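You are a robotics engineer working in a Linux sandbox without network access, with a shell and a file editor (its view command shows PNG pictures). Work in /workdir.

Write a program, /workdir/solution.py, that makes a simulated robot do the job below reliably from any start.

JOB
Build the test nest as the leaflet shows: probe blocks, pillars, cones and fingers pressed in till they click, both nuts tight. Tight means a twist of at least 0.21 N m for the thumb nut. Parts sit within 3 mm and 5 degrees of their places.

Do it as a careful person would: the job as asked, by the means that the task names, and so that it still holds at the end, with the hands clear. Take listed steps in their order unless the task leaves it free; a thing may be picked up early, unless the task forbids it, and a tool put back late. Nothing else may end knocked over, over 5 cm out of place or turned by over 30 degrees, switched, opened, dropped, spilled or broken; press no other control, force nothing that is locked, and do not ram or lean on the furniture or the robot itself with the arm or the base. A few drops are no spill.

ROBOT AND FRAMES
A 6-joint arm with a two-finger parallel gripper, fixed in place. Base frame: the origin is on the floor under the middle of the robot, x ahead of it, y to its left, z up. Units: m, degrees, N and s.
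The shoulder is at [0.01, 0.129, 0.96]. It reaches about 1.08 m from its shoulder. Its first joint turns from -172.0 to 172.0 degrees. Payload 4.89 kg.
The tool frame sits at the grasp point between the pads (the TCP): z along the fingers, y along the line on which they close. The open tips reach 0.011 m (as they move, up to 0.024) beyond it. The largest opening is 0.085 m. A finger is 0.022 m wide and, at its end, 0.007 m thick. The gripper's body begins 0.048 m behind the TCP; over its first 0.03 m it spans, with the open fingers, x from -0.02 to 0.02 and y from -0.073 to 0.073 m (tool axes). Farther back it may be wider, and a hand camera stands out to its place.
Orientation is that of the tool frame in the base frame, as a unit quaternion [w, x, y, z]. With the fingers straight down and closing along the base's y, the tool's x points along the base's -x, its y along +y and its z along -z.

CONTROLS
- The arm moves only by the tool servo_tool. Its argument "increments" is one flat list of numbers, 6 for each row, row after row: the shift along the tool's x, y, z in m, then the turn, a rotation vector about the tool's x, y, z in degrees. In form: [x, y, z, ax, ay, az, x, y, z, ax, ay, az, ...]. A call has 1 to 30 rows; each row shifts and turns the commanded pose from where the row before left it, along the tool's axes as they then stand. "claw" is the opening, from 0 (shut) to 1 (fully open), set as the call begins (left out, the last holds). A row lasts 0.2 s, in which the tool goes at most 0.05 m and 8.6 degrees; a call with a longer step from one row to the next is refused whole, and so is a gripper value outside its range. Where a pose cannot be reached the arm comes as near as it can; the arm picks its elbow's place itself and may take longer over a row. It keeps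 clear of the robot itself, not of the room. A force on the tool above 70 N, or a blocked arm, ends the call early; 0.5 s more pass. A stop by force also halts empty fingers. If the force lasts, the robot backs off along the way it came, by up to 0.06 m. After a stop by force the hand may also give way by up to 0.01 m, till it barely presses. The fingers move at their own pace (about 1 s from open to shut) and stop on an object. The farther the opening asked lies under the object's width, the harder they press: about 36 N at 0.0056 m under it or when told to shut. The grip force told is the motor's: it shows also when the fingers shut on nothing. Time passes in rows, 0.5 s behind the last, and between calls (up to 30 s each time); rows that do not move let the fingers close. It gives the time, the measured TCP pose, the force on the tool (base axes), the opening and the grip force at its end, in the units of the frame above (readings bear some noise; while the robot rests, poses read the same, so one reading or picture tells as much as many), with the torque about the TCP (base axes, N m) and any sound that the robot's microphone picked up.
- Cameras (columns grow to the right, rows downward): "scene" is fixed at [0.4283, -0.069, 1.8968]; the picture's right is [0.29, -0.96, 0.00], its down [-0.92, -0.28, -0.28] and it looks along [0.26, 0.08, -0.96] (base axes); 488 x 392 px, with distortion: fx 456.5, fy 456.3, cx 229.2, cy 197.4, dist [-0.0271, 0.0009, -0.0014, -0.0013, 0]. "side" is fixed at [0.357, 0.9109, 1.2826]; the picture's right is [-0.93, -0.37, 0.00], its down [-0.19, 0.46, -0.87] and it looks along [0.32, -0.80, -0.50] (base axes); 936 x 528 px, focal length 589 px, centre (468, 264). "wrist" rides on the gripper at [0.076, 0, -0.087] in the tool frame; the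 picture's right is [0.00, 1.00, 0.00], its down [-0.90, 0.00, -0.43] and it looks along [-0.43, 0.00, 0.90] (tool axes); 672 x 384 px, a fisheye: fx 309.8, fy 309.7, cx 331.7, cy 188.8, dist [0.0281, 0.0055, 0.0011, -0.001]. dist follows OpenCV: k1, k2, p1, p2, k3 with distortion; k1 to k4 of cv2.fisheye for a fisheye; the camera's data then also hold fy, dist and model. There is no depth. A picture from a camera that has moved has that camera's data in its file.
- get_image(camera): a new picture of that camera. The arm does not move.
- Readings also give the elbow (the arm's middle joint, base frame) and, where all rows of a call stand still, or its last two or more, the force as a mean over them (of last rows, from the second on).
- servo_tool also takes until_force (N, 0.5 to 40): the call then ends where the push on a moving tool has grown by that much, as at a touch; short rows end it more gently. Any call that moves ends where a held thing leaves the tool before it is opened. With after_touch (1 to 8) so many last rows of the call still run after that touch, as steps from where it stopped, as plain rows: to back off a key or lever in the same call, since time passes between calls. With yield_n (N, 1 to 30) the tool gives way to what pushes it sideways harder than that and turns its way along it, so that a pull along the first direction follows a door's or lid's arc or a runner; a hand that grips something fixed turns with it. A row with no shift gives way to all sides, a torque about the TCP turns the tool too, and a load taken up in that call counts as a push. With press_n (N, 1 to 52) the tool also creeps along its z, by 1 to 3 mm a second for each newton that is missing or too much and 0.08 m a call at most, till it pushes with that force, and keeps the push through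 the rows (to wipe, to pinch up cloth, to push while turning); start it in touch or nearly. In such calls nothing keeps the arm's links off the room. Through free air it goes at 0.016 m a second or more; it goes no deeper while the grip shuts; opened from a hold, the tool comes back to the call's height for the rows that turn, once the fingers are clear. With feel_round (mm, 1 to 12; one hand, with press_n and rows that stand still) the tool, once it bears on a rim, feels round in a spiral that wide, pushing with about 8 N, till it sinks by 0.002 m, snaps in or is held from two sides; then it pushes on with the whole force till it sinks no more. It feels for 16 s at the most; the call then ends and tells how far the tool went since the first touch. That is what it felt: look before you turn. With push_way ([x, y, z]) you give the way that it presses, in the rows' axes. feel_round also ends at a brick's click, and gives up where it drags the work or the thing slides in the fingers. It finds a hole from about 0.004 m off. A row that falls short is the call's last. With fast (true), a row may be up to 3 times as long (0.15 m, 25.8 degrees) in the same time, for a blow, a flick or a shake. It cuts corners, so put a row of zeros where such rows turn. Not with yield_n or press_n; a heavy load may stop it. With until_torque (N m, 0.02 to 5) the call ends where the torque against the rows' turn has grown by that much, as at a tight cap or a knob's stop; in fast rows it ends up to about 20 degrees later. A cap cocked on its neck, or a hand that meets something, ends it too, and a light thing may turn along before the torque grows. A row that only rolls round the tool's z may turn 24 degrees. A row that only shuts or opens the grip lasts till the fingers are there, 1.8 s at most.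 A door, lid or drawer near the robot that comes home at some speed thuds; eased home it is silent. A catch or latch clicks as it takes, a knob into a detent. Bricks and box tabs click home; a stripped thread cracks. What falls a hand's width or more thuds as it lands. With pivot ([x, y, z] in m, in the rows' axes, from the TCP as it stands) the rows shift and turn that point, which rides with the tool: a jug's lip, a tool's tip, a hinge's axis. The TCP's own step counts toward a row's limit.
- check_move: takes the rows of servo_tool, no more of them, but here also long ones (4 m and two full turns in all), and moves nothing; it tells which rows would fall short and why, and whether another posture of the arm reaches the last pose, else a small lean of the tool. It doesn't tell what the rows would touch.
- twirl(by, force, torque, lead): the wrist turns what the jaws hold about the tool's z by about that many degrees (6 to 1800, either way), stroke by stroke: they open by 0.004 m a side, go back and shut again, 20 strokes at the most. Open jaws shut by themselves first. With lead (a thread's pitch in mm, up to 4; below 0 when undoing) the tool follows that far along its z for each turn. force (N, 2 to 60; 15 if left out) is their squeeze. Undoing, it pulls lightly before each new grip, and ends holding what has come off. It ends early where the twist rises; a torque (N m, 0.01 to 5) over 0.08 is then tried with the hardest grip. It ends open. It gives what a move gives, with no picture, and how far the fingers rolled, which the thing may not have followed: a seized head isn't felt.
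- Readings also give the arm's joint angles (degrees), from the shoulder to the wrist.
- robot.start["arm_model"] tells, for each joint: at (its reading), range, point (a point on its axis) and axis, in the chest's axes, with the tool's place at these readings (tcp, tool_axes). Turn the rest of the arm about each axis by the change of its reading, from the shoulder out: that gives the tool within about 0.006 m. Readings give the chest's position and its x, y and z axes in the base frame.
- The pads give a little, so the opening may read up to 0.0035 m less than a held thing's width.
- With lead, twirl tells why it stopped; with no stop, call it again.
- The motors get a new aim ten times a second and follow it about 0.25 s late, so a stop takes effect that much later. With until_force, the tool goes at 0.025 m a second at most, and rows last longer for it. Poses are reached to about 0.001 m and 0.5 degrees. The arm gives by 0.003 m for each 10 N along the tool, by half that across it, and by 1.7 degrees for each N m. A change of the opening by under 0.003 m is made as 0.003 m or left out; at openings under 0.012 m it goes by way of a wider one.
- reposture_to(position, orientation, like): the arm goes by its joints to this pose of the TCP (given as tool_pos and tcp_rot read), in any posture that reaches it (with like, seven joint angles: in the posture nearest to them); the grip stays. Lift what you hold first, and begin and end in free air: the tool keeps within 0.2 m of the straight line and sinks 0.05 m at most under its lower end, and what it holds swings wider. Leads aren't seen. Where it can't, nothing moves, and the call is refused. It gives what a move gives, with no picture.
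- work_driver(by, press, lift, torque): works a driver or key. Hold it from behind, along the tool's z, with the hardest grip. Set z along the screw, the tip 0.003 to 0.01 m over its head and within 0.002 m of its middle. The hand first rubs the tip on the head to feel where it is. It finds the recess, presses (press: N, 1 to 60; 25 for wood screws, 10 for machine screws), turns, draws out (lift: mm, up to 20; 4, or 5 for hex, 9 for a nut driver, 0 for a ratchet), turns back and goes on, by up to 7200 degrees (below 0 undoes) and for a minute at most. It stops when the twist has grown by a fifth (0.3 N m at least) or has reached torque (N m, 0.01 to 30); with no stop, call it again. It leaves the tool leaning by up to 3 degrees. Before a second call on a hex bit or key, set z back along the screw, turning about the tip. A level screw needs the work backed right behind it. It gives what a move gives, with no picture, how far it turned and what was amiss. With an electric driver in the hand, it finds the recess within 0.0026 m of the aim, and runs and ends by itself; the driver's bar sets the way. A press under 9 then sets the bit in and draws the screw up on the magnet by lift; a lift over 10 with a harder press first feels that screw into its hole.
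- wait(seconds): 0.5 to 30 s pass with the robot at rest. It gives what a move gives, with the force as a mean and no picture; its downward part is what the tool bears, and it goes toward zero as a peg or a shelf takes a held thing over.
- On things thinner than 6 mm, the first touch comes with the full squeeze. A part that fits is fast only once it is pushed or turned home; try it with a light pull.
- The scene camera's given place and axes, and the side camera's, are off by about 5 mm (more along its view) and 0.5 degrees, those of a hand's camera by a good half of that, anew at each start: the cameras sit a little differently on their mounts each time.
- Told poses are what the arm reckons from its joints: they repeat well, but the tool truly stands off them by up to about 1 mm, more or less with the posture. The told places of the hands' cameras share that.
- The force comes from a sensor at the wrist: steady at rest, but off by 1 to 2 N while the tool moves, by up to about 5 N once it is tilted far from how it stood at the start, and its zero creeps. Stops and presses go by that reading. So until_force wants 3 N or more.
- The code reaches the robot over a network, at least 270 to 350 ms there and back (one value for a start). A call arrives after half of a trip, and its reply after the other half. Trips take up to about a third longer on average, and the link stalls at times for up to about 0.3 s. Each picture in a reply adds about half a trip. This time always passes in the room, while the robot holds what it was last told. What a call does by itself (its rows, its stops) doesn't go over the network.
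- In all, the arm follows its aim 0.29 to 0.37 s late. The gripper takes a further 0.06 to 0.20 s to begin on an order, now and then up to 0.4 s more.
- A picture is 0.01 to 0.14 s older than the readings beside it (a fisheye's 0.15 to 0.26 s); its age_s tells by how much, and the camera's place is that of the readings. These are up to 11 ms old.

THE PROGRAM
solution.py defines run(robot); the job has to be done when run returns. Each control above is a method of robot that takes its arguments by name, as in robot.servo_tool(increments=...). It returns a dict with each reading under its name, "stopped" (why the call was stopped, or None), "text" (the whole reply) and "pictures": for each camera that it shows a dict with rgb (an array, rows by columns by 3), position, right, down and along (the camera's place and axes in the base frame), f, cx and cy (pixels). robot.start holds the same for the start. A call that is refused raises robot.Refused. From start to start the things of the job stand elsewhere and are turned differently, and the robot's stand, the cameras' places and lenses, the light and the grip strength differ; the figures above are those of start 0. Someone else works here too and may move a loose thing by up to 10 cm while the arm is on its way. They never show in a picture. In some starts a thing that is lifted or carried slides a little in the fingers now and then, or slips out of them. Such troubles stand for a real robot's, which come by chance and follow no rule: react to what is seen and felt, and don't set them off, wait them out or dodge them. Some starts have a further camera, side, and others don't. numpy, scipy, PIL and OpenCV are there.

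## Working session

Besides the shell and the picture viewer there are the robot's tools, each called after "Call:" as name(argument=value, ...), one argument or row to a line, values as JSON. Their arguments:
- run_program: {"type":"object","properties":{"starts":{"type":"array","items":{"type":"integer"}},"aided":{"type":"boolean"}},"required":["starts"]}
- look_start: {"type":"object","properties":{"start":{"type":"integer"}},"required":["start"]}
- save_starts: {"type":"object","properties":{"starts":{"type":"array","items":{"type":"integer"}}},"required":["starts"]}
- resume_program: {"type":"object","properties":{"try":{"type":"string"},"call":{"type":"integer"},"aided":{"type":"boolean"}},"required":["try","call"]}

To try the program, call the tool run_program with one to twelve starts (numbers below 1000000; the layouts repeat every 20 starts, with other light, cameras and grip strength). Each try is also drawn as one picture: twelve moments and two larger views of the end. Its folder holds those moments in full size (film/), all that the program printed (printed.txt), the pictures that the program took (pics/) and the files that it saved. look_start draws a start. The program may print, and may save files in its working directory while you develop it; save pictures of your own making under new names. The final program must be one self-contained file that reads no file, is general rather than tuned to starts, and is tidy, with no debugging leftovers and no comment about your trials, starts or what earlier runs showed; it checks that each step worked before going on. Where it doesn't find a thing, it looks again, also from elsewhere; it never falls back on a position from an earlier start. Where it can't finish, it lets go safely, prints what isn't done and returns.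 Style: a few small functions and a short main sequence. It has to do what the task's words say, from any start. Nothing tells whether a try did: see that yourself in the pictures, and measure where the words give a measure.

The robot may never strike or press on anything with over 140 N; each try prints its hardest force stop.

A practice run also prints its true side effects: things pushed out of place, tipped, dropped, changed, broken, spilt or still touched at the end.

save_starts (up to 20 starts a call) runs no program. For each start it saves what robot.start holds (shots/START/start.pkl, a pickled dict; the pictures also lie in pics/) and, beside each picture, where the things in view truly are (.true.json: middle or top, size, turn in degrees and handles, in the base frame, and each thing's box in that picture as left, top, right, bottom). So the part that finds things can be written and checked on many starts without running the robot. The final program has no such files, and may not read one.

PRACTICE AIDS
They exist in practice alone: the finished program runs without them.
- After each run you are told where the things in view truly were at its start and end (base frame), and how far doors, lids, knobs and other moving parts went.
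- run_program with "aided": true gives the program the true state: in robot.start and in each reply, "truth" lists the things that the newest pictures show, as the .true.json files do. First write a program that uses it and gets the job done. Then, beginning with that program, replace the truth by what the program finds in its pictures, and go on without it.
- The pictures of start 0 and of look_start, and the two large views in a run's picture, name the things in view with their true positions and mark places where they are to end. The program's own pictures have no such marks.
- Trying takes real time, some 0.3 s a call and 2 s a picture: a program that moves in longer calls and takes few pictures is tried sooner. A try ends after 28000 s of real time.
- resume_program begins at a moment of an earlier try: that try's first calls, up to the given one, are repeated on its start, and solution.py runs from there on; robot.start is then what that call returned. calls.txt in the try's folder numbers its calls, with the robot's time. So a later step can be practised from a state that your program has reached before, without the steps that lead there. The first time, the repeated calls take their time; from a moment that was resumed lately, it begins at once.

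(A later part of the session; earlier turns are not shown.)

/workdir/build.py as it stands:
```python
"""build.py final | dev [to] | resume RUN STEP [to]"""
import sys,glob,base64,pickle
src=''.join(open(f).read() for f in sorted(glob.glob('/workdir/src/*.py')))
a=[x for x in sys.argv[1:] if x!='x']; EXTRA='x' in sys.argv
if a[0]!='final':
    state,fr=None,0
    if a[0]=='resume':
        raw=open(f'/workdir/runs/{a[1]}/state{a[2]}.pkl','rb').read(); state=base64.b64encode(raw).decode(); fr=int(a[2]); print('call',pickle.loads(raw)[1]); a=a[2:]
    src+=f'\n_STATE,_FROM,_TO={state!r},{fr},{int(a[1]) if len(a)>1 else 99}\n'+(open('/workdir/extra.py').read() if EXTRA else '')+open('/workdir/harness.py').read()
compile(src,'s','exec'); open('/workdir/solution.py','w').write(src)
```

```bash
cd /workdir; cat src/i_*
```

```text
# ------------------------------------------------------------------ handling a part

RACK = {RED: [shift(-75, 30) @ turn(Z, 90)], BLUE: [shift(-5, 30)], YELLOW: [shift(70, 30)],
        PILLAR: [shift(*p) for p in PILLAR_RACK], CONE: [shift(*p) for p in BLOCK_RACK + PILLAR_RACK],
        FINGER: [shift(*p, 52) for p in FINGER_RACK]}
FREE_SPOTS = [shift(x, y) for y in (-5, -70) for x in (0, 50, -50)]
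ROD_TOP = 98
NUT_TRAVEL = 8  # from where a nut rests on its rod to where it is tight
FIRM = 0.4  # the worth of a grasp that is good enough as it is


@dataclass
class Move:
    thing: Thing
    grasp: Grasp
    host: Thing        # what it is put on
    goal: np.ndarray   # its pose there, in the host's frame
    rise: float        # how far over that pose it hangs free
    finish: callable


def turnings(kind):
    return [turn(Z, yaw) for yaw in (range(0, 360, 15) if is_round(kind) else (0,) if kind.hold else (0, 180))]


def entry(kind, seat):
    """How far over its seat a part begins to engage."""
    if kind in (CARRIER, SLEEVE, BAR, NUT):
        return ROD_TOP - seat[2, 3]
    return CONE.top if kind is BOARD else kind.peg_length


def plan(cell, thing, host, goals, goal_up, margin, steepest, rise, finish, rough=False):
    kind = thing.kind
    candidates = list(plate_grasps(kind) if kind.hold else grasps(thing, goal_up, margin, steepest, rough))
    for grasp in candidates if cell.missed(thing) else ():
        gaps = norm(grasp.pads(thing.pose)[:, None] - cell.misses, axis=2)
        grasp.worth -= np.interp(gaps, (3, 5, 28), (0.2, 0.08, 0)).sum()
    choice = choose_grasp(thing, [host.pose @ goal for goal in goals], cell.ground(thing), candidates, rise)
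    return choice and Move(thing, choice[0], host, inv(host.pose) @ choice[1], rise, finish)


def best_of(moves):
    return max(filter(None, moves), key=lambda move: move.grasp.worth, default=None)


def vacant(cell, thing, spots, room):
    """Those places on the holder that have nothing near them."""
    holder, ground = cell.one(HOLDER), cell.ground(thing)
    return [spot for spot in spots if ground.at(placed(holder.pose @ spot, disc(room, 0)), 15).max() < (holder.pose @ spot)[2, 3] + 3
            and norm(placed(holder.pose @ spot, (0, 0, 0))[:2] - thing.middle[:2]) > 5]


def is_askew(thing):
    """Whether a thing leans on something, so that its tilt is not well known."""
    up = abs(thing.pose[2, :3])
    return thing.kind is not FINGER and up.max() < 0.995 and not (is_round(thing.kind) and up[2] < 0.05)


def plan_fitting(cell, thing, host, seat):
    """The move that takes a part to its seat. One with pegs may be stood up on the way."""
    kind = thing.kind
    if thing.pose[2, 2] > 0.8:
        margin, steepest = 2.5, angle(thing.pose[:3, 2], Z) + (0.5 if kind is NUT else 21)
    elif kind.pegs and kind is not FINGER and not cell.unclicked:
        margin, steepest = 1.5, 86
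    else:
        return None
    finish = press_in if kind.pegs else screw_on if kind is NUT else lower_on
    return plan(cell, thing, host, [seat @ R for R in turnings(kind)], Z, margin, steepest, entry(kind, seat) + 14, finish)


def plan_standing(cell, thing):
    """The move that stands a part up on the holder."""
    kind = thing.kind
    spots = vacant(cell, thing, RACK.get(kind, FREE_SPOTS), 10)
    goals = [spot @ R for spot in spots for R in turnings(kind)]
    return plan(cell, thing, cell.one(HOLDER), goals, Z, 1 - 0.63 * kind.peg_length, 76, kind.peg_length + 14, set_down)


def toppled_top(cell, bar):
    """The top of a bar that stands on its edge: the face turned away from the rest that it has toppled off."""
    base = cell.one(BASE).middle
    rest = min((p for p in cell.clutter if norm(p - bar.middle) < 70), key=lambda p: norm(p - base), default=base)
    return Z * np.sign(bar.pose[:3, 2] @ (bar.middle - rest))


def lying_sides(cell, thing):
    """Those of a thing's directions that may point up when it is laid down. A bar is let go past its tipping point."""
    up = thing.pose[2, :3]
    if thing.kind is BAR:
        return [unit(Y * np.sign(up[1]) + 0.84 * toppled_top(cell, thing))]
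    if is_round(thing.kind):
        return [unit(up * (1, 1, 0))] if abs(up[2]) < 0.9 else [X, Y, -X, -Y]
    return [Y * np.sign(up[1])] if abs(up[1]) > 0.5 else [Y, -Y]


def plan_laying(cell, thing, rough=False):
    """The move that lays a part on the holder, if possible well turned for standing it up."""
    kind, holder = thing.kind, cell.one(HOLDER)
    spots = [shift(0, -40)] if kind.large else vacant(cell, thing, FREE_SPOTS, 15)[:2]
    for yaws in [(0, 180)] if kind.large else [(0, 30, -30, 60, -60), (90, -90, 180)]:
        moves = []
        for side in lying_sides(cell, thing):
            level = unit(np.cross(side, Z))
            lying = np.array([level, np.cross(side, level), side])
            rest = pose(lying, -lying @ kind.middle + Z * np.ptp(kind.solids[0] @ side) / 2)
            goals = [spot @ turn(Z, yaw) @ rest for spot in spots for yaw in yaws]
            moves.append(plan(cell, thing, holder, goals, side, 0.5, 55, 25, set_down, rough))
        if any(moves):
            return best_of(moves)
    return None


def plan_next(cell, thing, host, seat):
    """The next move for a part: to its seat if it can be held well for that, else onto the holder."""
    kind, onward = thing.kind, None
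    if kind.large or not is_askew(thing):
        onward = plan_fitting(cell, thing, cell.one(host), seat)
        if kind.hold or onward and (thing.pose[2, 2] > 0.8 or onward.grasp.worth > FIRM):
            return onward
        onward = best_of([onward, None if kind.large else plan_standing(cell, thing)])
    if onward and (is_upright(thing) or onward.grasp.worth > FIRM or covers(cell.one(HOLDER), thing.middle, -20)):
        return onward
    laying = plan_laying(cell, thing)
    if onward and not (laying and laying.grasp.worth > onward.grasp.worth + 0.2):
        return onward
    return laying or plan_laying(cell, thing, rough=True)


# ------------------------------------------------------------------ carrying moves out

def pick(cell, move):
    """Take a thing as planned and lift it clear."""
    arm, thing, grasp = cell.arm, move.thing, move.grasp
    T = thing.pose @ grasp.hold
    arm.grip(grasp.opening)
    cell.go(backed_off(T, 32), cell.ground())
    if arm.feel_to(T):
        arm.move(backed_off(arm.pose, 1))
    short = arm.pose[2, 3] - T[2, 3]
    reached = short < (5.5 if thing.kind.hold else 3.5 if is_round(thing.kind) and not cell.missed(thing) else 7)
    if reached:
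        arm.grip(0)
    if not reached or not (5 if grasp.rough else grasp.width - 4.5) < arm.opening < grasp.width + 2:
        trouble = f'shut to {arm.opening:.1f} mm on' if reached else f'stopped {short:.0f} mm short of'
        cell.misses += list(grasp.pads(thing.pose))
        arm.grip(grasp.opening)
        arm.move(backed_off(arm.pose, 45))
        raise Setback(f'the fingers {trouble} the {thing.kind.name}')
    cell.things.remove(thing)
    cell.held = replace(thing, pose=inv(grasp.hold @ twist(between(T, arm.pose) * (1, 0, 1, 0, 1, 0))))
    arm.move(raised(arm.pose, 20 + thing.kind.peg_length * is_upright(thing)))


def aim(cell, move):
    """Hang the held thing over its goal and see whether it has slid. Gives the tool's pose for that goal."""
    arm, held, goal = cell.arm, cell.held, move.host.pose @ move.goal
    cell.go(raised(goal @ inv(held.pose), move.rise), cell.ground())
    if arm.is_empty:
        raise Setback(f'the {held.kind.name} has slipped out')
    views, T, pads = [cell.picture()], arm.pose @ held.pose, arm.pose @ shift(z=tip(arm.opening) - 5)
    seen, plain = fit(held.marks, T, views, (1.5, 0.3, 3, 0, 1, 0), 8, frame=pads), held.kind in (CARRIER, BAR)
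    for reach in (8, 4) if plain else ():
        seen = fit(held.marks, seen, views, (2, 1, 2, 2, 2, 0.5), reach, frame=pads)
    if (plain or norm(seen[:3, 3] - T[:3, 3]) > 2.5) and agreement(held.marks, seen, views) > 0.55:
        held.pose = inv(arm.pose) @ seen
    return goal @ inv(held.pose)


def let_go(cell, move, seated):
    """Open the fingers, note that the held thing is at its goal, and draw the hand up."""
    arm, thing = cell.arm, replace(cell.held, pose=move.host.pose @ move.goal, seated=seated, score=1)
    if arm.is_empty:
        raise Setback(f'the {thing.kind.name} has slipped out')
    arm.grip(move.grasp.opening)
    cell.things.append(thing)
    cell.held = None
    clear = backed_off(arm.pose, max(move.rise, 45))
    if not arm.follow(steps(arm.pose, clear, 40)):
        arm.follow(steps(arm.pose, clear, 10))
    return thing


def set_down(cell, move):
    arm, depth = cell.arm, move.thing.kind.peg_length * (move.goal[2, 2] > 0.9)
    T = aim(cell, move)
    arm.move(raised(T, depth + 4))
    arm.feel_to(raised(T, move.grasp.short - 1), 4)
    for nudge in (lambda: arm.feel_to(raised(T, move.grasp.short - 1), 6), lambda: arm.press(10, feel=3)):
        if depth and arm.pose[2, 3] - T[2, 3] > (depth + move.grasp.short) / 2 and not arm.is_empty:
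            nudge()
    let_go(cell, move, False)


def press_in(cell, move):
    arm = cell.arm
    for feel in (4, 6):
        T = aim(cell, move)
        arm.move(raised(T, move.rise - 11))
        if arm.press(25, feel) or abs(arm.pose[2, 3] - T[2, 3]) < 2.5 and not arm.is_empty and arm.press(34, 1):
            arm.is_empty, cell.unclicked = False, 0
            let_go(cell, move, True)
            return
        arm.move(raised(arm.pose, move.rise))
    cell.unclicked += 1
    raise Setback(f'the {move.thing.kind.name} did not click')


def levelled(cell, height):
    """The tool's pose at a height that holds the held thing upright, over where it now is."""
    T = aligned(cell.arm.pose @ cell.held.pose, Z, Z) @ inv(cell.held.pose)
    return raised(T, height - T[2, 3])


def lower_on(cell, move):
    """Thread a part onto its guides, feeling for the way wherever it catches."""
    arm, kind = cell.arm, cell.held.kind
    T = aim(cell, move)
    arm.move(raised(T, move.rise - 10))
    floor, stalls = T[2, 3] + move.grasp.short, 0
    for _ in range(14):
        before = arm.pose[2, 3]
        arm.feel_to(levelled(cell, floor - 1), 4)
        if arm.pose[2, 3] < floor + 2.5 or arm.is_empty:
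            return check_seat(cell, let_go(cell, move, True))
        if kind.large:
            arm.wiggle(1.8 + 0.8 * (stalls % 4))
        else:
            arm.press(10)
        stalls = stalls + 1 if before - arm.pose[2, 3] < 2 or arm.pose[2, 3] > T[2, 3] + move.rise - 19 else 0
    arm.move(levelled(cell, T[2, 3] + move.rise))
    raise Setback(f'the {kind.name} did not go down')


def sits_at(thing, T):
    """Whether a thing lies at a pose, or at one that comes to the same."""
    turned = min(norm(between(T @ R, thing.pose)[3:]) for R in turnings(thing.kind))
    return norm(thing.middle - placed(T, thing.kind.middle)) < 3.5 and turned < (10 if is_round(thing.kind) else 4.5)


def check_seat(cell, thing):
    """Look whether a plate lies where it was let go. If it does not, it counts as loose again."""
    if not thing.kind.large:
        return
    known = cell.things
    found = cell.inspect(thing, 0.55)
    if found and not sits_at(found, thing.pose):
        found.seated = False
        raise Setback(f'the {thing.kind.name} does not sit right')
    cell.things = known


def screw_on(cell, move):
    arm = cell.arm
    T = aim(cell, move)
    arm.move(raised(T, move.rise - 10))
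    arm.feel_to(raised(T, 3), 4)
    if arm.pose[2, 3] - T[2, 3] > 9 and not arm.is_empty:
        arm.press(8)
        arm.move(levelled(cell, arm.pose[2, 3]))
    if arm.is_empty or not 2 < arm.pose[2, 3] - T[2, 3] < 12.5:
        arm.move(raised(T, move.rise))
        raise Setback('the thumb nut did not go onto its rod')
    start, travel = arm.pose[2, 3], 0
    for _ in range(8):
        rolled, tight = arm.twirl(1800)
        travel += rolled / 360 * NUT_PITCH
        if tight and travel > 0.75 * NUT_TRAVEL:
            let_go(cell, move, True)
            return
        if tight:
            travel -= abs(arm.twirl(-360)[0]) / 360 * NUT_PITCH
        arm.feel_to(levelled(cell, start - min(travel, NUT_TRAVEL)))
    let_go(cell, move, False)
    raise Unfinished('the thumb nut does not get tight')


def put_back(cell, move):
    """Return the held thing to where it was taken from, or else lower it until it touches and let it go."""
    arm, holder = cell.arm, cell.one(HOLDER)
    with suppress(Setback):
        set_down(cell, replace(move, host=holder, goal=inv(holder.pose) @ move.thing.pose,
                               rise=24 + move.thing.kind.peg_length, grasp=replace(move.grasp, short=0)))
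    if cell.held and not arm.is_empty:
        arm.feel_to(raised(arm.pose, TABLE - arm.pose[2, 3]))
        arm.grip(move.grasp.opening)
        arm.follow(steps(arm.pose, backed_off(arm.pose, 60), 20))


def find_fallen(cell):
    """Look for the thing that has left the hand, first under it and then everywhere."""
    thing, cell.held = replace(cell.held, pose=cell.arm.pose @ cell.held.pose), None
    thing.pose = raised(thing.pose, cell.ground().at(thing.middle) + 8 - thing.middle[2])
    if not cell.inspect(thing):
        cell.survey()


def carry_out(cell, move):
    try:
        pick(cell, move)
        move.finish(cell, move)
    except Setback:
        if cell.held and not cell.arm.is_empty:
            put_back(cell, move)
        if cell.held:
            find_fallen(cell)
        raise
```

```bash
cd /workdir; export OMP_NUM_THREADS=1; python build.py dev && cat t17.py | head -80; (timeout 400 python t17.py 0 2 > o1.txt 2>&1 &) ; timeout 400 python t17.py 3 4 > o2.txt 2>&1; sleep 10; tail -n 12 o1.txt o2.txt
```

```text
# kinematic mock: checks planning and routes on the cached layouts
exec(open('dev.py').read()); exec(open('src/z_main.py').read())
import traceback
class Mock:
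    class Refused(Exception): pass
    def __init__(s,n):
        s.start=pickle.load(open(f'shots/{n}/start.pkl','rb')); s.T=Arm(s).pose; s.o=85; s.t=0; s.pics=0; s.cell=None; s.width=0; s.floor=-1
    def reply(s,text='',stopped=None):
        x,y,z,w=Rotation.from_matrix(s.T[:3,:3]).as_quat()
        return dict(tcp_rot=[w,x,y,z],tool_pos=s.T[:3,3]/1000,opening=s.o/1000,stopped=stopped,text=text,wrist_force=[0,0,0],ft_torque=[0,0,0],t=s.t)
    def servo_tool(s,increments,claw=None,**k):
        R=np.reshape(increments,(-1,6)); assert len(R)<=30; s.t+=.2*len(R)+.85
        for r in R:
            assert norm(r[:3])<=.05 and (norm(r[3:])<=8.6), r
            s.T=s.T@twist(r*(1000,1000,1000,1,1,1))
            if not in_reach(s.T): print('[unreach',joints_for(s.T).round(),[f.name for f in traceback.extract_stack()][2:-3],end=']')
        if claw is not None: s.o=max(claw*85,s.width if claw==0 and s.T[2,3]<s.zgrip+3 else 0); s.t+=.5
        return s.reply('heard: snap' if 'press_n' in k else '')
    def twirl(s,**k): s.t+=200; return dict(s.reply('rose to the torque'),**{'fingers rolled':2300})
    def get_image(s,camera): s.pics+=1; s.t+=.5; return dict(pictures=dict(wrist=s.start['pictures']['wrist']))
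fit=lambda m,T,*a,**k:T
agreement=lambda *a,**k:1
def identify(t,*a):
    if t.kind is BAR and 30<angle(t.pose[:3,2],Z)<150 and t.score==1 and not 80<angle(t.pose[:3,2],Z)<100: t=likely_poses(t,None)[1]; t.pose[2,3]=755
    return replace(t,score=1)
_pick=pick
def pick(cell,move):
    r=cell.arm.robot; r.width=move.grasp.width; r.zgrip=(move.thing.pose@move.grasp.hold)[2,3]; _pick(cell,move); r.zgrip=-1; r.moves+=1
def nosurvey(*a): raise Setback('stuck')
Cell.survey=nosurvey
Cell.track=lambda *a:None
def setup(n):
    K=[t for t in loadk(n+100) if t.score>.56 and not(t.kind is BAR and n in(11,13,19)) and not (t.kind is CONE and t.middle[2]>756) or t.kind is BASE]
    for t in K:
        if t.kind is FINGER: t.pose[2,3]=807
    r=Mock(n); r.zgrip=-1; r.moves=0; c=Cell(r); c.things=K; c.clutter=dark_clutter(loads(n)[1],K)
    return r,c
if __name__=='__main__':
  for n in map(int,sys.argv[1:]):
    r,c=setup(n); t0=time.time(); print(n,end=': '); K=c.things; c.things=[]
    print('scan',len(c.scan(0)),end=' '); c.things=K; p=r.pics; c.calibrate(); print('cal',r.pics-p,end=' ')
    for kind,host,seat in STEPS:
        if not c.loose(kind) or not any(t.kind is host for t in c.things): continue
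        try:
            b=c.seated(kind)
            for i in range(4):
                advance(c,kind,host,seat)
                if c.seated(kind)>b: break
            else: raise Setback('loop')
        except (Setback,Unfinished) as e:
            print('[%s: %s @%s]'%(kind.name,e,[f.name for f in traceback.extract_tb(e.__traceback__)][1:-1]),end=' ')
            if c.held: c.things.append(replace(c.held,pose=c.one(host).pose@seat,seated=True)); c.held=None
            else: t=c.loose(kind)[0]; t.pose=c.one(host).pose@seat; t.seated=True
    print('t%.0f moves%d pics%d cpu%.0fs'%(r.t,r.moves,r.pics,time.time()-t0),flush=True)
==> o1.txt <==
0: scan 18 cal 8 t1662 moves35 pics139 cpu103s

==> o2.txt <==
3: scan 18 cal 8 t1510 moves31 pics125 cpu73s
4: scan 18 cal 8 t1333 moves26 pics110 cpu58s
```

Call:
run_program(
  starts=[60,62,63,64,65,70,77,79,78,71,68,76],
  aided=true,
)

```text
start 60: the program ran to its end; ended at 2084 s after 724 calls; force stops 0; side effects: none; picture: runs/020_start60/film.png
truly, at the start (base frame, m): nest base middle [0.768, 0.058, 0.8], turned 87.0 degrees; carrier plate middle [0.613, -0.346, 0.765], turned -123.0 degrees; reference board middle [0.833, -0.15, 0.764], turned -92.0 degrees; spacer sleeve middle [0.889, -0.442, 0.76], turned -172.0 degrees; spacer sleeve middle [0.928, -0.258, 0.76], turned -155.0 degrees; press bar middle [0.636, 0.062, 0.762], turned -90.0 degrees; red probe block middle [0.55, 0.274, 0.75], turned -127.0 degrees; blue probe block middle [0.525, 0.399, 0.749], turned -163.0 degrees; yellow probe block middle [0.878, 0.246, 0.752], turned 115.0 degrees; support pillar middle [0.56, 0.335, 0.747], turned 92.0 degrees; support pillar middle [0.73, 0.482, 0.747], turned 169.0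 degrees; support pillar middle [0.693, 0.483, 0.747], turned -25.0 degrees; support pillar middle [0.528, 0.218, 0.747], turned -149.0 degrees; guide cone middle [0.643, 0.511, 0.746], turned -155.0 degrees; guide cone middle [0.589, 0.507, 0.746], turned -166.0 degrees; guide cone middle [0.555, 0.144, 0.746], turned -72.0 degrees
truly, at the end (base frame, m): nest base middle [0.768, 0.058, 0.8], turned 87.0 degrees; carrier plate middle [0.768, 0.058, 0.801], turned 87.0 degrees; reference board middle [0.769, 0.059, 0.802], turned 87.0 degrees; spacer sleeve middle [0.773, 0.156, 0.814], turned -160.0 degrees; spacer sleeve middle [0.763, -0.04, 0.813], turned -101.0 degrees; press bar middle [0.768, 0.058, 0.839], turned -93.0 degrees; red probe block middle [0.748, 0.019, 0.773], turned 87.0 degrees; blue probe block middle [0.796, 0.057, 0.773], turned 87.0 degrees; yellow probe block middle [0.748, 0.093, 0.773], turned 87.0 degrees; support pillar middle [0.706, -0.017, 0.769], turned -89.0 degrees; support pillar middle [0.714, 0.139, 0.769], turned 104.0 degrees; support pillar middle [0.822, -0.023, 0.769], turned -110.0 degrees; support pillar middle [0.83, 0.133, 0.769], turned 64.0 degrees; guide cone middle [0.705, 0.022, 0.8], turned 121.0 degrees; guide cone middle [0.735, -0.009, 0.8], turned 125.0 degrees; guide cone middle [0.832, 0.095, 0.8], turned 87.0 degrees
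step 19 end

start 62: the program ran to its end; ended at 1902 s after 641 calls; force stops 0; side effects: none; picture: runs/020_start62/film.png
truly, at the start (base frame, m): nest base middle [0.779, -0.034, 0.8], turned -176.0 degrees; carrier plate middle [0.632, -0.325, 0.771], turned 95.0 degrees; reference board middle [0.842, -0.265, 0.764], turned 88.0 degrees; spacer sleeve middle [0.72, -0.485, 0.76], turned 144.0 degrees; spacer sleeve middle [0.889, -0.437, 0.76], turned 92.0 degrees; press bar middle [0.56, -0.007, 0.746], turned 90.0 degrees; red probe block middle [0.709, 0.391, 0.75], turned -90.0 degrees; blue probe block middle [0.735, 0.104, 0.749], turned -94.0 degrees; yellow probe block middle [0.649, 0.431, 0.752], turned 135.0 degrees; support pillar middle [0.786, 0.401, 0.747], turned -4.0 degrees; support pillar middle [0.873, 0.119, 0.747], turned -56.0 degrees; support pillar middle [0.62, 0.14, 0.747], turned -2.0 degrees; support pillar middle [0.863, 0.344, 0.747], turned -54.0 degrees; guide cone middle [0.619, 0.38, 0.746], turned -2.0 degrees; guide cone middle [0.855, 0.255, 0.746], turned -14.0 degrees; guide cone middle [0.667, 0.117, 0.746], turned 83.0 degrees
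truly, at the end (base frame, m): nest base middle [0.779, -0.034, 0.8], turned -176.0 degrees; carrier plate middle [0.779, -0.034, 0.801], turned -176.0 degrees; reference board middle [0.779, -0.036, 0.802], turned -175.0 degrees; spacer sleeve middle [0.681, -0.042, 0.814], turned -166.0 degrees; spacer sleeve middle [0.876, -0.027, 0.814], turned 120.0 degrees; press bar middle [0.779, -0.035, 0.84], turned -176.0 degrees; red probe block middle [0.82, -0.05, 0.773], turned -176.0 degrees; blue probe block middle [0.777, -0.006, 0.773], turned 4.0 degrees; yellow probe block middle [0.747, -0.059, 0.773], turned -176.0 degrees; support pillar middle [0.861, -0.087, 0.769], turned -123.0 degrees; support pillar middle [0.705, -0.098, 0.769], turned -120.0 degrees; support pillar middle [0.853, 0.029, 0.769], turned 114.0 degrees; support pillar middle [0.697, 0.018, 0.769], turned 94.0 degrees; guide cone middle [0.823, -0.093, 0.8], turned -141.0 degrees; guide cone middle [0.708, -0.01, 0.8], turned 25.0 degrees; guide cone middle [0.85, -0.059, 0.8], turned 56.0 degrees
step 19 end

start 63: the program ran to its end; ended at 2120 s after 788 calls; force stops 0; side effects: none; picture: runs/020_start63/film.png
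truly, at the start (base frame, m): nest base middle [0.745, 0.084, 0.8], turned -93.0 degrees; carrier plate middle [0.619, -0.174, 0.771], turned -85.0 degrees; reference board middle [0.819, -0.125, 0.764], turned -102.0 degrees; spacer sleeve middle [0.897, -0.318, 0.76], turned 63.0 degrees; spacer sleeve middle [0.899, -0.269, 0.76], turned -70.0 degrees; press bar middle [0.614, 0.103, 0.762], turned -95.0 degrees; red probe block middle [0.849, 0.252, 0.753], turned -18.0 degrees; blue probe block middle [0.526, 0.314, 0.749], turned 84.0 degrees; yellow probe block middle [0.958, 0.401, 0.752], turned 96.0 degrees; support pillar middle [0.544, 0.256, 0.747], turned -171.0 degrees; support pillar middle [0.864, 0.382, 0.747], turned 43.0 degrees; support pillar middle [0.689, 0.235, 0.747], turned -1.0 degrees; support pillar middle [0.881, 0.269, 0.747], turned 142.0 degrees; guide cone middle [0.782, 0.516, 0.746], turned 95.0 degrees; guide cone middle [0.55, 0.384, 0.746], turned -53.0 degrees; guide cone middle [0.544, 0.084, 0.746], turned -114.0 degrees
truly, at the end (base frame, m): nest base middle [0.743, 0.083, 0.8], turned -94.0 degrees; carrier plate middle [0.744, 0.082, 0.801], turned -94.0 degrees; reference board middle [0.744, 0.082, 0.802], turned -95.0 degrees; spacer sleeve middle [0.75, 0.18, 0.814], turned 150.0 degrees; spacer sleeve middle [0.737, -0.015, 0.814], turned -12.0 degrees; press bar middle [0.744, 0.083, 0.84], turned -94.0 degrees; red probe block middle [0.764, 0.122, 0.773], turned 86.0 degrees; blue probe block middle [0.715, 0.085, 0.773], turned 86.0 degrees; yellow probe block middle [0.763, 0.048, 0.773], turned 86.0 degrees; support pillar middle [0.691, 0.165, 0.769], turned -179.0 degrees; support pillar middle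 [0.68, 0.009, 0.769], turned -91.0 degrees; support pillar middle [0.796, 0.001, 0.769], turned -11.0 degrees; support pillar middle [0.807, 0.157, 0.769], turned -50.0 degrees; guide cone middle [0.68, 0.047, 0.8], turned 97.0 degrees; guide cone middle [0.709, 0.016, 0.8], turned 137.0 degrees; guide cone middle [0.808, 0.118, 0.8], turned 74.0 degrees
step 19 end

start 64: the program ran to its end; ended at 2416 s after 894 calls; force stops 0; side effects: none; picture: runs/020_start64/film.png
truly, at the start (base frame, m): nest base middle [0.621, -0.077, 0.8], turned -88.0 degrees; carrier plate middle [0.56, -0.334, 0.771], turned -93.0 degrees; reference board middle [0.716, -0.32, 0.764], turned -91.0 degrees; spacer sleeve middle [0.538, -0.511, 0.76], turned 139.0 degrees; spacer sleeve middle [0.637, -0.544, 0.76], turned 143.0 degrees; press bar middle [0.5, -0.07, 0.762], turned -90.0 degrees; red probe block middle [0.591, 0.086, 0.753], turned -92.0 degrees; blue probe block middle [0.83, 0.286, 0.749], turned -47.0 degrees; yellow probe block middle [0.764, -0.04, 0.752], turned 115.0 degrees; support pillar middle [0.441, 0.347, 0.747], turned 55.0 degrees; support pillar middle [0.463, 0.107, 0.747], turned 88.0 degrees; support pillar middle [0.785, 0.195, 0.747], turned 39.0 degrees; support pillar middle [0.546, 0.091, 0.747], turned -84.0 degrees; guide cone middle [0.765, 0.273, 0.746], turned -118.0 degrees; guide cone middle [0.744, 0.162, 0.746], turned -32.0 degrees; guide cone middle [0.423, 0.203, 0.746], turned -127.0 degrees
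truly, at the end (base frame, m): nest base middle [0.621, -0.077, 0.8], turned -88.0 degrees; carrier plate middle [0.621, -0.077, 0.801], turned -88.0 degrees; reference board middle [0.621, -0.077, 0.802], turned -88.0 degrees; spacer sleeve middle [0.618, 0.021, 0.814], turned -158.0 degrees; spacer sleeve middle [0.624, -0.175, 0.814], turned 172.0 degrees; press bar middle [0.621, -0.077, 0.839], turned -88.0 degrees; red probe block middle [0.637, -0.036, 0.773], turned 92.0 degrees; blue probe block middle [0.593, -0.078, 0.773], turned 92.0 degrees; yellow probe block middle [0.644, -0.11, 0.773], turned -88.0 degrees; support pillar middle [0.565, -0.157, 0.769], turned 171.0 degrees; support pillar middle [0.681, -0.153, 0.769], turned -41.0 degrees; support pillar middle [0.676, 0.003, 0.769], turned -76.0 degrees; support pillar middle [0.56, -0.001, 0.769], turned 78.0 degrees; guide cone middle [0.681, -0.035, 0.8], turned 68.0 degrees; guide cone middle [0.593, -0.147, 0.8], turned 93.0 degrees; guide cone middle [0.649, -0.007, 0.8], turned 95.0 degrees
step 19 end

start 65: the program ran to its end; ended at 1734 s after 615 calls; force stops 0; side effects: none; picture: runs/020_start65/film.png
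truly, at the start (base frame, m): nest base middle [0.717, 0.026, 0.8], turned -86.0 degrees; carrier plate middle [0.573, -0.29, 0.771], turned -78.0 degrees; reference board middle [0.757, -0.186, 0.764], turned -10.0 degrees; spacer sleeve middle [0.85, -0.295, 0.76], turned -93.0 degrees; spacer sleeve middle [0.907, -0.356, 0.76], turned 152.0 degrees; press bar middle [0.539, 0.039, 0.755], turned -90.0 degrees; red probe block middle [0.685, 0.385, 0.767], turned -90.0 degrees; blue probe block middle [0.563, 0.502, 0.749], turned -145.0 degrees; yellow probe block middle [0.85, 0.415, 0.752], turned 131.0 degrees; support pillar middle [0.54, 0.187, 0.747], turned -104.0 degrees; support pillar middle [0.507, 0.29, 0.747], turned 75.0 degrees; support pillar middle [0.501, 0.215, 0.747], turned -7.0 degrees; support pillar middle [0.858, 0.221, 0.747], turned -40.0 degrees; guide cone middle [0.841, 0.185, 0.746], turned -56.0 degrees; guide cone middle [0.799, 0.181, 0.746], turned 58.0 degrees; guide cone middle [0.851, 0.356, 0.746], turned -76.0 degrees
truly, at the end (base frame, m): nest base middle [0.717, 0.025, 0.8], turned -86.0 degrees; carrier plate middle [0.716, 0.025, 0.801], turned -86.0 degrees; reference board middle [0.716, 0.025, 0.802], turned -86.0 degrees; spacer sleeve middle [0.723, -0.072, 0.814], turned -45.0 degrees; spacer sleeve middle [0.711, 0.124, 0.814], turned 93.0 degrees; press bar middle [0.717, 0.026, 0.84], turned -86.0 degrees; red probe block middle [0.732, 0.066, 0.773], turned -86.0 degrees; blue probe block middle [0.689, 0.024, 0.773], turned 94.0 degrees; yellow probe block middle [0.741, -0.007, 0.773], turned -86.0 degrees; support pillar middle [0.779, -0.049, 0.769], turned -57.0 degrees; support pillar middle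 [0.654, 0.1, 0.769], turned 54.0 degrees; support pillar middle [0.77, 0.107, 0.769], turned 73.0 degrees; support pillar middle [0.664, -0.056, 0.769], turned -128.0 degrees; guide cone middle [0.658, -0.019, 0.8], turned 121.0 degrees; guide cone middle [0.691, -0.046, 0.8], turned 24.0 degrees; guide cone middle [0.775, 0.069, 0.8], turned -179.0 degrees
step 19 end

start 70: the program ran to its end; ended at 1924 s after 673 calls; force stops 0; side effects: none; picture: runs/020_start70/film.png
truly, at the start (base frame, m): nest base middle [0.638, 0.106, 0.8], turned -78.0 degrees; carrier plate middle [0.483, -0.2, 0.771], turned -93.0 degrees; reference board middle [0.644, -0.115, 0.764], turned 82.0 degrees; spacer sleeve middle [0.451, -0.016, 0.76], turned 95.0 degrees; spacer sleeve middle [0.854, -0.185, 0.76], turned 170.0 degrees; press bar middle [0.45, 0.13, 0.762], turned -90.0 degrees; red probe block middle [0.406, 0.356, 0.753], turned -160.0 degrees; blue probe block middle [0.404, 0.489, 0.761], turned -94.0 degrees; yellow probe block middle [0.725, 0.418, 0.752], turned -164.0 degrees; support pillar middle [0.641, 0.536, 0.747], turned 45.0 degrees; support pillar middle [0.43, 0.579, 0.747], turned 104.0 degrees; support pillar middle [0.5, 0.565, 0.747], turned 110.0 degrees; support pillar middle [0.44, 0.268, 0.747], turned 139.0 degrees; guide cone middle [0.38, 0.329, 0.746], turned -99.0 degrees; guide cone middle [0.694, 0.429, 0.746], turned -109.0 degrees; guide cone middle [0.72, 0.298, 0.746], turned 31.0 degrees
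truly, at the end (base frame, m): nest base middle [0.637, 0.105, 0.8], turned -78.0 degrees; carrier plate middle [0.638, 0.105, 0.801], turned -78.0 degrees; reference board middle [0.638, 0.104, 0.802], turned -78.0 degrees; spacer sleeve middle [0.616, 0.201, 0.813], turned 155.0 degrees; spacer sleeve middle [0.659, 0.009, 0.814], turned -162.0 degrees; press bar middle [0.637, 0.105, 0.84], turned -78.0 degrees; red probe block middle [0.646, 0.148, 0.773], turned 102.0 degrees; blue probe block middle [0.61, 0.099, 0.773], turned -78.0 degrees; yellow probe block middle [0.666, 0.077, 0.773], turned -78.0 degrees; support pillar middle [0.711, 0.042, 0.769], turned -70.0 degrees; support pillar middle [0.677, 0.194, 0.769], turned 67.0 degrees; support pillar middle [0.564, 0.169, 0.769], turned 135.0 degrees; guide cone middle [0.586, 0.053, 0.8], turned 76.0 degrees; guide cone middle [0.689, 0.157, 0.8], turned -4.0 degrees; guide cone middle [0.652, 0.179, 0.8], turned 111.0 degrees; guide cone middle [0.623, 0.031, 0.8], turned 29.0 degrees
step 19 end

start 77: the program ran to its end; ended at 2273 s after 787 calls; force stops 0; side effects: none; picture: runs/020_start77/film.png
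truly, at the start (base frame, m): nest base middle [0.778, 0.006, 0.8], turned -92.0 degrees; carrier plate middle [0.65, -0.26, 0.771], turned -88.0 degrees; reference board middle [0.868, -0.208, 0.764], turned -66.0 degrees; spacer sleeve middle [0.779, -0.366, 0.76], turned -88.0 degrees; spacer sleeve middle [0.991, -0.29, 0.76], turned -48.0 degrees; press bar middle [0.646, 0.006, 0.762], turned -83.0 degrees; red probe block middle [0.925, 0.153, 0.75], turned 170.0 degrees; blue probe block middle [0.677, 0.488, 0.749], turned 110.0 degrees; yellow probe block middle [0.915, 0.019, 0.752], turned -127.0 degrees; support pillar middle [0.745, 0.179, 0.747], turned -118.0 degrees; support pillar middle [0.587, 0.17, 0.747], turned -94.0 degrees; support pillar middle [0.901, 0.229, 0.747], turned -139.0 degrees; support pillar middle [0.655, 0.189, 0.747], turned 176.0 degrees; guide cone middle [0.685, 0.158, 0.746], turned 50.0 degrees; guide cone middle [0.966, 0.341, 0.746], turned -121.0 degrees; guide cone middle [0.584, 0.005, 0.746], turned -43.0 degrees
truly, at the end (base frame, m): nest base middle [0.779, 0.006, 0.8], turned -92.0 degrees; carrier plate middle [0.779, 0.006, 0.801], turned -92.0 degrees; reference board middle [0.779, 0.006, 0.802], turned -93.0 degrees; spacer sleeve middle [0.782, 0.104, 0.814], turned -3.0 degrees; spacer sleeve middle [0.775, -0.091, 0.814], turned -68.0 degrees; press bar middle [0.778, 0.006, 0.839], turned -92.0 degrees; red probe block middle [0.798, 0.046, 0.773], turned 88.0 degrees; blue probe block middle [0.751, 0.007, 0.773], turned 88.0 degrees; yellow probe block middle [0.799, -0.029, 0.773], turned 88.0 degrees; support pillar middle [0.84, 0.082, 0.769], turned 59.0 degrees; support pillar middle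 [0.724, 0.087, 0.769], turned 80.0 degrees; support pillar middle [0.718, -0.069, 0.769], turned -103.0 degrees; guide cone middle [0.811, 0.074, 0.8], turned 66.0 degrees; guide cone middle [0.716, -0.032, 0.8], turned 119.0 degrees; guide cone middle [0.746, -0.062, 0.8], turned 125.0 degrees; guide cone middle [0.842, 0.044, 0.8], turned 72.0 degrees
step 19 end

start 79: the program ran to its end; ended at 1952 s after 725 calls; force stops 0; side effects: none; picture: runs/020_start79/film.png
truly, at the start (base frame, m): nest base middle [0.639, -0.091, 0.8], turned -87.0 degrees; carrier plate middle [0.439, -0.362, 0.771], turned -110.0 degrees; reference board middle [0.654, -0.296, 0.764], turned -83.0 degrees; spacer sleeve middle [0.794, -0.396, 0.76], turned -67.0 degrees; spacer sleeve middle [0.579, -0.459, 0.76], turned -157.0 degrees; press bar middle [0.407, -0.105, 0.746], turned -90.0 degrees; red probe block middle [0.407, 0.261, 0.753], turned 163.0 degrees; blue probe block middle [0.503, 0.061, 0.749], turned 131.0 degrees; yellow probe block middle [0.583, 0.07, 0.752], turned -21.0 degrees; support pillar middle [0.702, 0.323, 0.747], turned -64.0 degrees; support pillar middle [0.385, 0.212, 0.747], turned -42.0 degrees; support pillar middle [0.402, 0.342, 0.747], turned -89.0 degrees; support pillar middle [0.745, 0.224, 0.747], turned 57.0 degrees; guide cone middle [0.412, 0.391, 0.746], turned -56.0 degrees; guide cone middle [0.664, 0.378, 0.746], turned -141.0 degrees; guide cone middle [0.436, 0.062, 0.746], turned -105.0 degrees
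truly, at the end (base frame, m): nest base middle [0.639, -0.091, 0.8], turned -87.0 degrees; carrier plate middle [0.638, -0.091, 0.801], turned -87.0 degrees; reference board middle [0.639, -0.091, 0.802], turned -87.0 degrees; spacer sleeve middle [0.645, -0.189, 0.814], turned -109.0 degrees; spacer sleeve middle [0.633, 0.007, 0.814], turned -109.0 degrees; press bar middle [0.638, -0.091, 0.839], turned -87.0 degrees; red probe block middle [0.654, -0.05, 0.773], turned 93.0 degrees; blue probe block middle [0.611, -0.093, 0.773], turned 93.0 degrees; yellow probe block middle [0.663, -0.124, 0.773], turned 93.0 degrees; support pillar middle [0.576, -0.016, 0.769], turned -151.0 degrees; support pillar middle [0.692, -0.01, 0.769], turned 63.0 degrees; support pillar middle [0.585, -0.172, 0.769], turned -82.0 degrees; support pillar middle [0.701, -0.166, 0.769], turned -76.0 degrees; guide cone middle [0.613, -0.162, 0.8], turned 161.0 degrees; guide cone middle [0.698, -0.048, 0.8], turned 46.0 degrees; guide cone middle [0.664, -0.021, 0.8], turned 74.0 degrees
step 19 end

start 78: the program ran to its end; ended at 1823 s after 646 calls; force stops 0; side effects: none; picture: runs/020_start78/film.png
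truly, at the start (base frame, m): nest base middle [0.616, 0.078, 0.8], turned -85.0 degrees; carrier plate middle [0.488, -0.21, 0.771], turned -86.0 degrees; reference board middle [0.659, -0.136, 0.764], turned -82.0 degrees; spacer sleeve middle [0.902, -0.268, 0.76], turned 5.0 degrees; spacer sleeve middle [0.553, -0.372, 0.76], turned 103.0 degrees; press bar middle [0.408, 0.042, 0.755], turned 92.0 degrees; red probe block middle [0.78, 0.328, 0.75], turned -5.0 degrees; blue probe block middle [0.434, 0.462, 0.767], turned -139.0 degrees; yellow probe block middle [0.48, 0.585, 0.752], turned -119.0 degrees; support pillar middle [0.376, 0.49, 0.747], turned 132.0 degrees; support pillar middle [0.515, 0.511, 0.747], turned 126.0 degrees; support pillar middle [0.405, 0.219, 0.747], turned 60.0 degrees; support pillar middle [0.698, 0.234, 0.747], turned -173.0 degrees; guide cone middle [0.756, 0.411, 0.746], turned 48.0 degrees; guide cone middle [0.499, -0.034, 0.746], turned -154.0 degrees; guide cone middle [0.453, 0.206, 0.746], turned -16.0 degrees
truly, at the end (base frame, m): nest base middle [0.615, 0.078, 0.8], turned -85.0 degrees; carrier plate middle [0.615, 0.077, 0.801], turned -85.0 degrees; reference board middle [0.616, 0.077, 0.802], turned -85.0 degrees; spacer sleeve middle [0.606, 0.176, 0.814], turned -21.0 degrees; spacer sleeve middle [0.624, -0.02, 0.814], turned 163.0 degrees; press bar middle [0.615, 0.078, 0.839], turned -85.0 degrees; red probe block middle [0.63, 0.119, 0.773], turned 95.0 degrees; blue probe block middle [0.587, 0.075, 0.773], turned 95.0 degrees; yellow probe block middle [0.64, 0.046, 0.773], turned 95.0 degrees; support pillar middle [0.68, 0.005, 0.769], turned -73.0 degrees; support pillar middle [0.666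, 0.16, 0.769], turned 66.0 degrees; support pillar middle [0.564, -0.005, 0.769], turned -80.0 degrees; support pillar middle [0.551, 0.15, 0.769], turned 114.0 degrees; guide cone middle [0.558, 0.032, 0.8], turned 99.0 degrees; guide cone middle [0.591, 0.006, 0.8], turned -10.0 degrees; guide cone middle [0.673, 0.122, 0.8], turned 99.0 degrees
step 19 end

start 71: the program ran to its end; ended at 2114 s after 742 calls; force stops 0; side effects: none; picture: runs/020_start71/film.png
truly, at the start (base frame, m): nest base middle [0.805, -0.07, 0.8], turned -90.0 degrees; carrier plate middle [0.638, -0.332, 0.771], turned -71.0 degrees; reference board middle [0.829, -0.286, 0.764], turned -73.0 degrees; spacer sleeve middle [0.896, -0.598, 0.76], turned 129.0 degrees; spacer sleeve middle [0.794, -0.525, 0.76], turned 53.0 degrees; press bar middle [0.674, -0.076, 0.762], turned 92.0 degrees; red probe block middle [0.741, 0.343, 0.75], turned 31.0 degrees; blue probe block middle [0.811, 0.372, 0.749], turned 171.0 degrees; yellow probe block middle [0.596, 0.037, 0.752], turned -148.0 degrees; support pillar middle [0.607, 0.138, 0.747], turned 126.0 degrees; support pillar middle [0.581, 0.078, 0.747], turned 57.0 degrees; support pillar middle [0.92, 0.145, 0.747], turned 175.0 degrees; support pillar middle [0.907, -0.111, 0.747], turned 82.0 degrees; guide cone middle [0.588, 0.253, 0.746], turned -172.0 degrees; guide cone middle [0.604, 0.167, 0.746], turned -98.0 degrees; guide cone middle [0.95, 0.222, 0.746], turned 67.0 degrees
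truly, at the end (base frame, m): nest base middle [0.805, -0.07, 0.8], turned -90.0 degrees; carrier plate middle [0.805, -0.07, 0.801], turned -90.0 degrees; reference board middle [0.805, -0.07, 0.802], turned -90.0 degrees; spacer sleeve middle [0.804, -0.168, 0.814], turned 160.0 degrees; spacer sleeve middle [0.805, 0.028, 0.813], turned 131.0 degrees; press bar middle [0.805, -0.07, 0.839], turned 90.0 degrees; red probe block middle [0.823, -0.03, 0.773], turned 90.0 degrees; blue probe block middle [0.777, -0.07, 0.773], turned 90.0 degrees; yellow probe block middle [0.827, -0.104, 0.773], turned 90.0 degrees; support pillar middle [0.862, -0.148, 0.769], turned -66.0 degrees; support pillar middle [0.863, 0.008, 0.769], turned 74.0 degrees; support pillar middle [0.747, -0.148, 0.769], turned -101.0 degrees; support pillar middle [0.747, 0.008, 0.769], turned 110.0 degrees; guide cone middle [0.835, -0.001, 0.8], turned 41.0 degrees; guide cone middle [0.866, -0.03, 0.8], turned 161.0 degrees; guide cone middle [0.743, -0.111, 0.801], turned 48.0 degrees
step 19 end

start 68: the program ran to its end; ended at 1842 s after 655 calls; force stops 0; side effects: none; picture: runs/020_start68/film.png
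truly, at the start (base frame, m): nest base middle [0.589, 0.123, 0.8], turned -93.0 degrees; carrier plate middle [0.5, -0.13, 0.771], turned -90.0 degrees; reference board middle [0.661, -0.122, 0.764], turned -84.0 degrees; spacer sleeve middle [0.542, -0.353, 0.76], turned 3.0 degrees; spacer sleeve middle [0.65, -0.238, 0.76], turned -71.0 degrees; press bar middle [0.442, 0.17, 0.762], turned -75.0 degrees; red probe block middle [0.4, 0.455, 0.75], turned -48.0 degrees; blue probe block middle [0.584, 0.574, 0.749], turned -142.0 degrees; yellow probe block middle [0.787, 0.37, 0.752], turned 47.0 degrees; support pillar middle [0.397, 0.346, 0.747], turned -121.0 degrees; support pillar middle [0.438, 0.581, 0.747], turned 166.0 degrees; support pillar middle [0.762, 0.398, 0.747], turned -38.0 degrees; support pillar middle [0.703, 0.279, 0.747], turned -63.0 degrees; guide cone middle [0.508, 0.555, 0.746], turned 6.0 degrees; guide cone middle [0.448, 0.537, 0.746], turned 19.0 degrees; guide cone middle [0.732, 0.121, 0.746], turned 41.0 degrees
truly, at the end (base frame, m): nest base middle [0.589, 0.123, 0.8], turned -93.0 degrees; carrier plate middle [0.589, 0.124, 0.801], turned -93.0 degrees; reference board middle [0.589, 0.123, 0.802], turned -93.0 degrees; spacer sleeve middle [0.584, 0.025, 0.814], turned 46.0 degrees; spacer sleeve middle [0.594, 0.221, 0.814], turned -9.0 degrees; press bar middle [0.588, 0.123, 0.84], turned -93.0 degrees; red probe block middle [0.609, 0.162, 0.773], turned 87.0 degrees; blue probe block middle [0.561, 0.125, 0.773], turned 87.0 degrees; yellow probe block middle [0.609, 0.088, 0.773], turned -93.0 degrees; support pillar middle [0.651, 0.198, 0.769], turned 119.0 degrees; support pillar middle [0.643, 0.042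, 0.769], turned -54.0 degrees; support pillar middle [0.535, 0.204, 0.769], turned 88.0 degrees; guide cone middle [0.526, 0.087, 0.8], turned 102.0 degrees; guide cone middle [0.652, 0.161, 0.8], turned 132.0 degrees; guide cone middle [0.556, 0.056, 0.8], turned 70.0 degrees; guide cone middle [0.622, 0.191, 0.8], turned 133.0 degrees
step 19 end

start 76: the program ran to its end; ended at 1792 s after 620 calls; force stops 0; side effects: none; picture: runs/020_start76/film.png
truly, at the start (base frame, m): nest base middle [0.67, 0.119, 0.8], turned -96.0 degrees; carrier plate middle [0.508, -0.167, 0.771], turned -93.0 degrees; reference board middle [0.708, -0.091, 0.764], turned -85.0 degrees; spacer sleeve middle [0.863, -0.187, 0.76], turned -75.0 degrees; spacer sleeve middle [0.885, -0.137, 0.76], turned -148.0 degrees; press bar middle [0.5, 0.13, 0.762], turned -90.0 degrees; red probe block middle [0.602, 0.581, 0.75], turned -8.0 degrees; blue probe block middle [0.494, 0.566, 0.749], turned -108.0 degrees; yellow probe block middle [0.77, 0.297, 0.752], turned 11.0 degrees; support pillar middle [0.789, 0.492, 0.747], turned -96.0 degrees; support pillar middle [0.555, 0.578, 0.747], turned 43.0 degrees; support pillar middle [0.442, 0.121, 0.747], turned 122.0 degrees; support pillar middle [0.43, 0.366, 0.747], turned -84.0 degrees; guide cone middle [0.552, 0.199, 0.746], turned -161.0 degrees; guide cone middle [0.548, 0.24, 0.746], turned -30.0 degrees; guide cone middle [0.811, 0.497, 0.746], turned 42.0 degrees
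truly, at the end (base frame, m): nest base middle [0.67, 0.119, 0.8], turned -96.0 degrees; carrier plate middle [0.67, 0.119, 0.801], turned -96.0 degrees; reference board middle [0.67, 0.119, 0.802], turned -96.0 degrees; spacer sleeve middle [0.679, 0.216, 0.814], turned 2.0 degrees; spacer sleeve middle [0.66, 0.021, 0.814], turned -110.0 degrees; press bar middle [0.67, 0.119, 0.84], turned -96.0 degrees; red probe block middle [0.692, 0.157, 0.773], turned 84.0 degrees; blue probe block middle [0.642, 0.122, 0.773], turned 84.0 degrees; yellow probe block middle [0.688, 0.083, 0.773], turned 84.0 degrees; support pillar middle [0.735, 0.191, 0.769], turned -92.0 degrees; support pillar middle [0.72, 0.036, 0.769], turned -64.0 degrees; support pillar middle [0.62, 0.202, 0.769], turned 80.0 degrees; support pillar middle [0.605, 0.047, 0.769], turned -100.0 degrees; guide cone middle [0.605, 0.085, 0.8], turned 92.0 degrees; guide cone middle [0.633, 0.053, 0.8], turned 75.0 degrees; guide cone middle [0.735, 0.153, 0.8], turned 35.0 degrees
step 19 end
```

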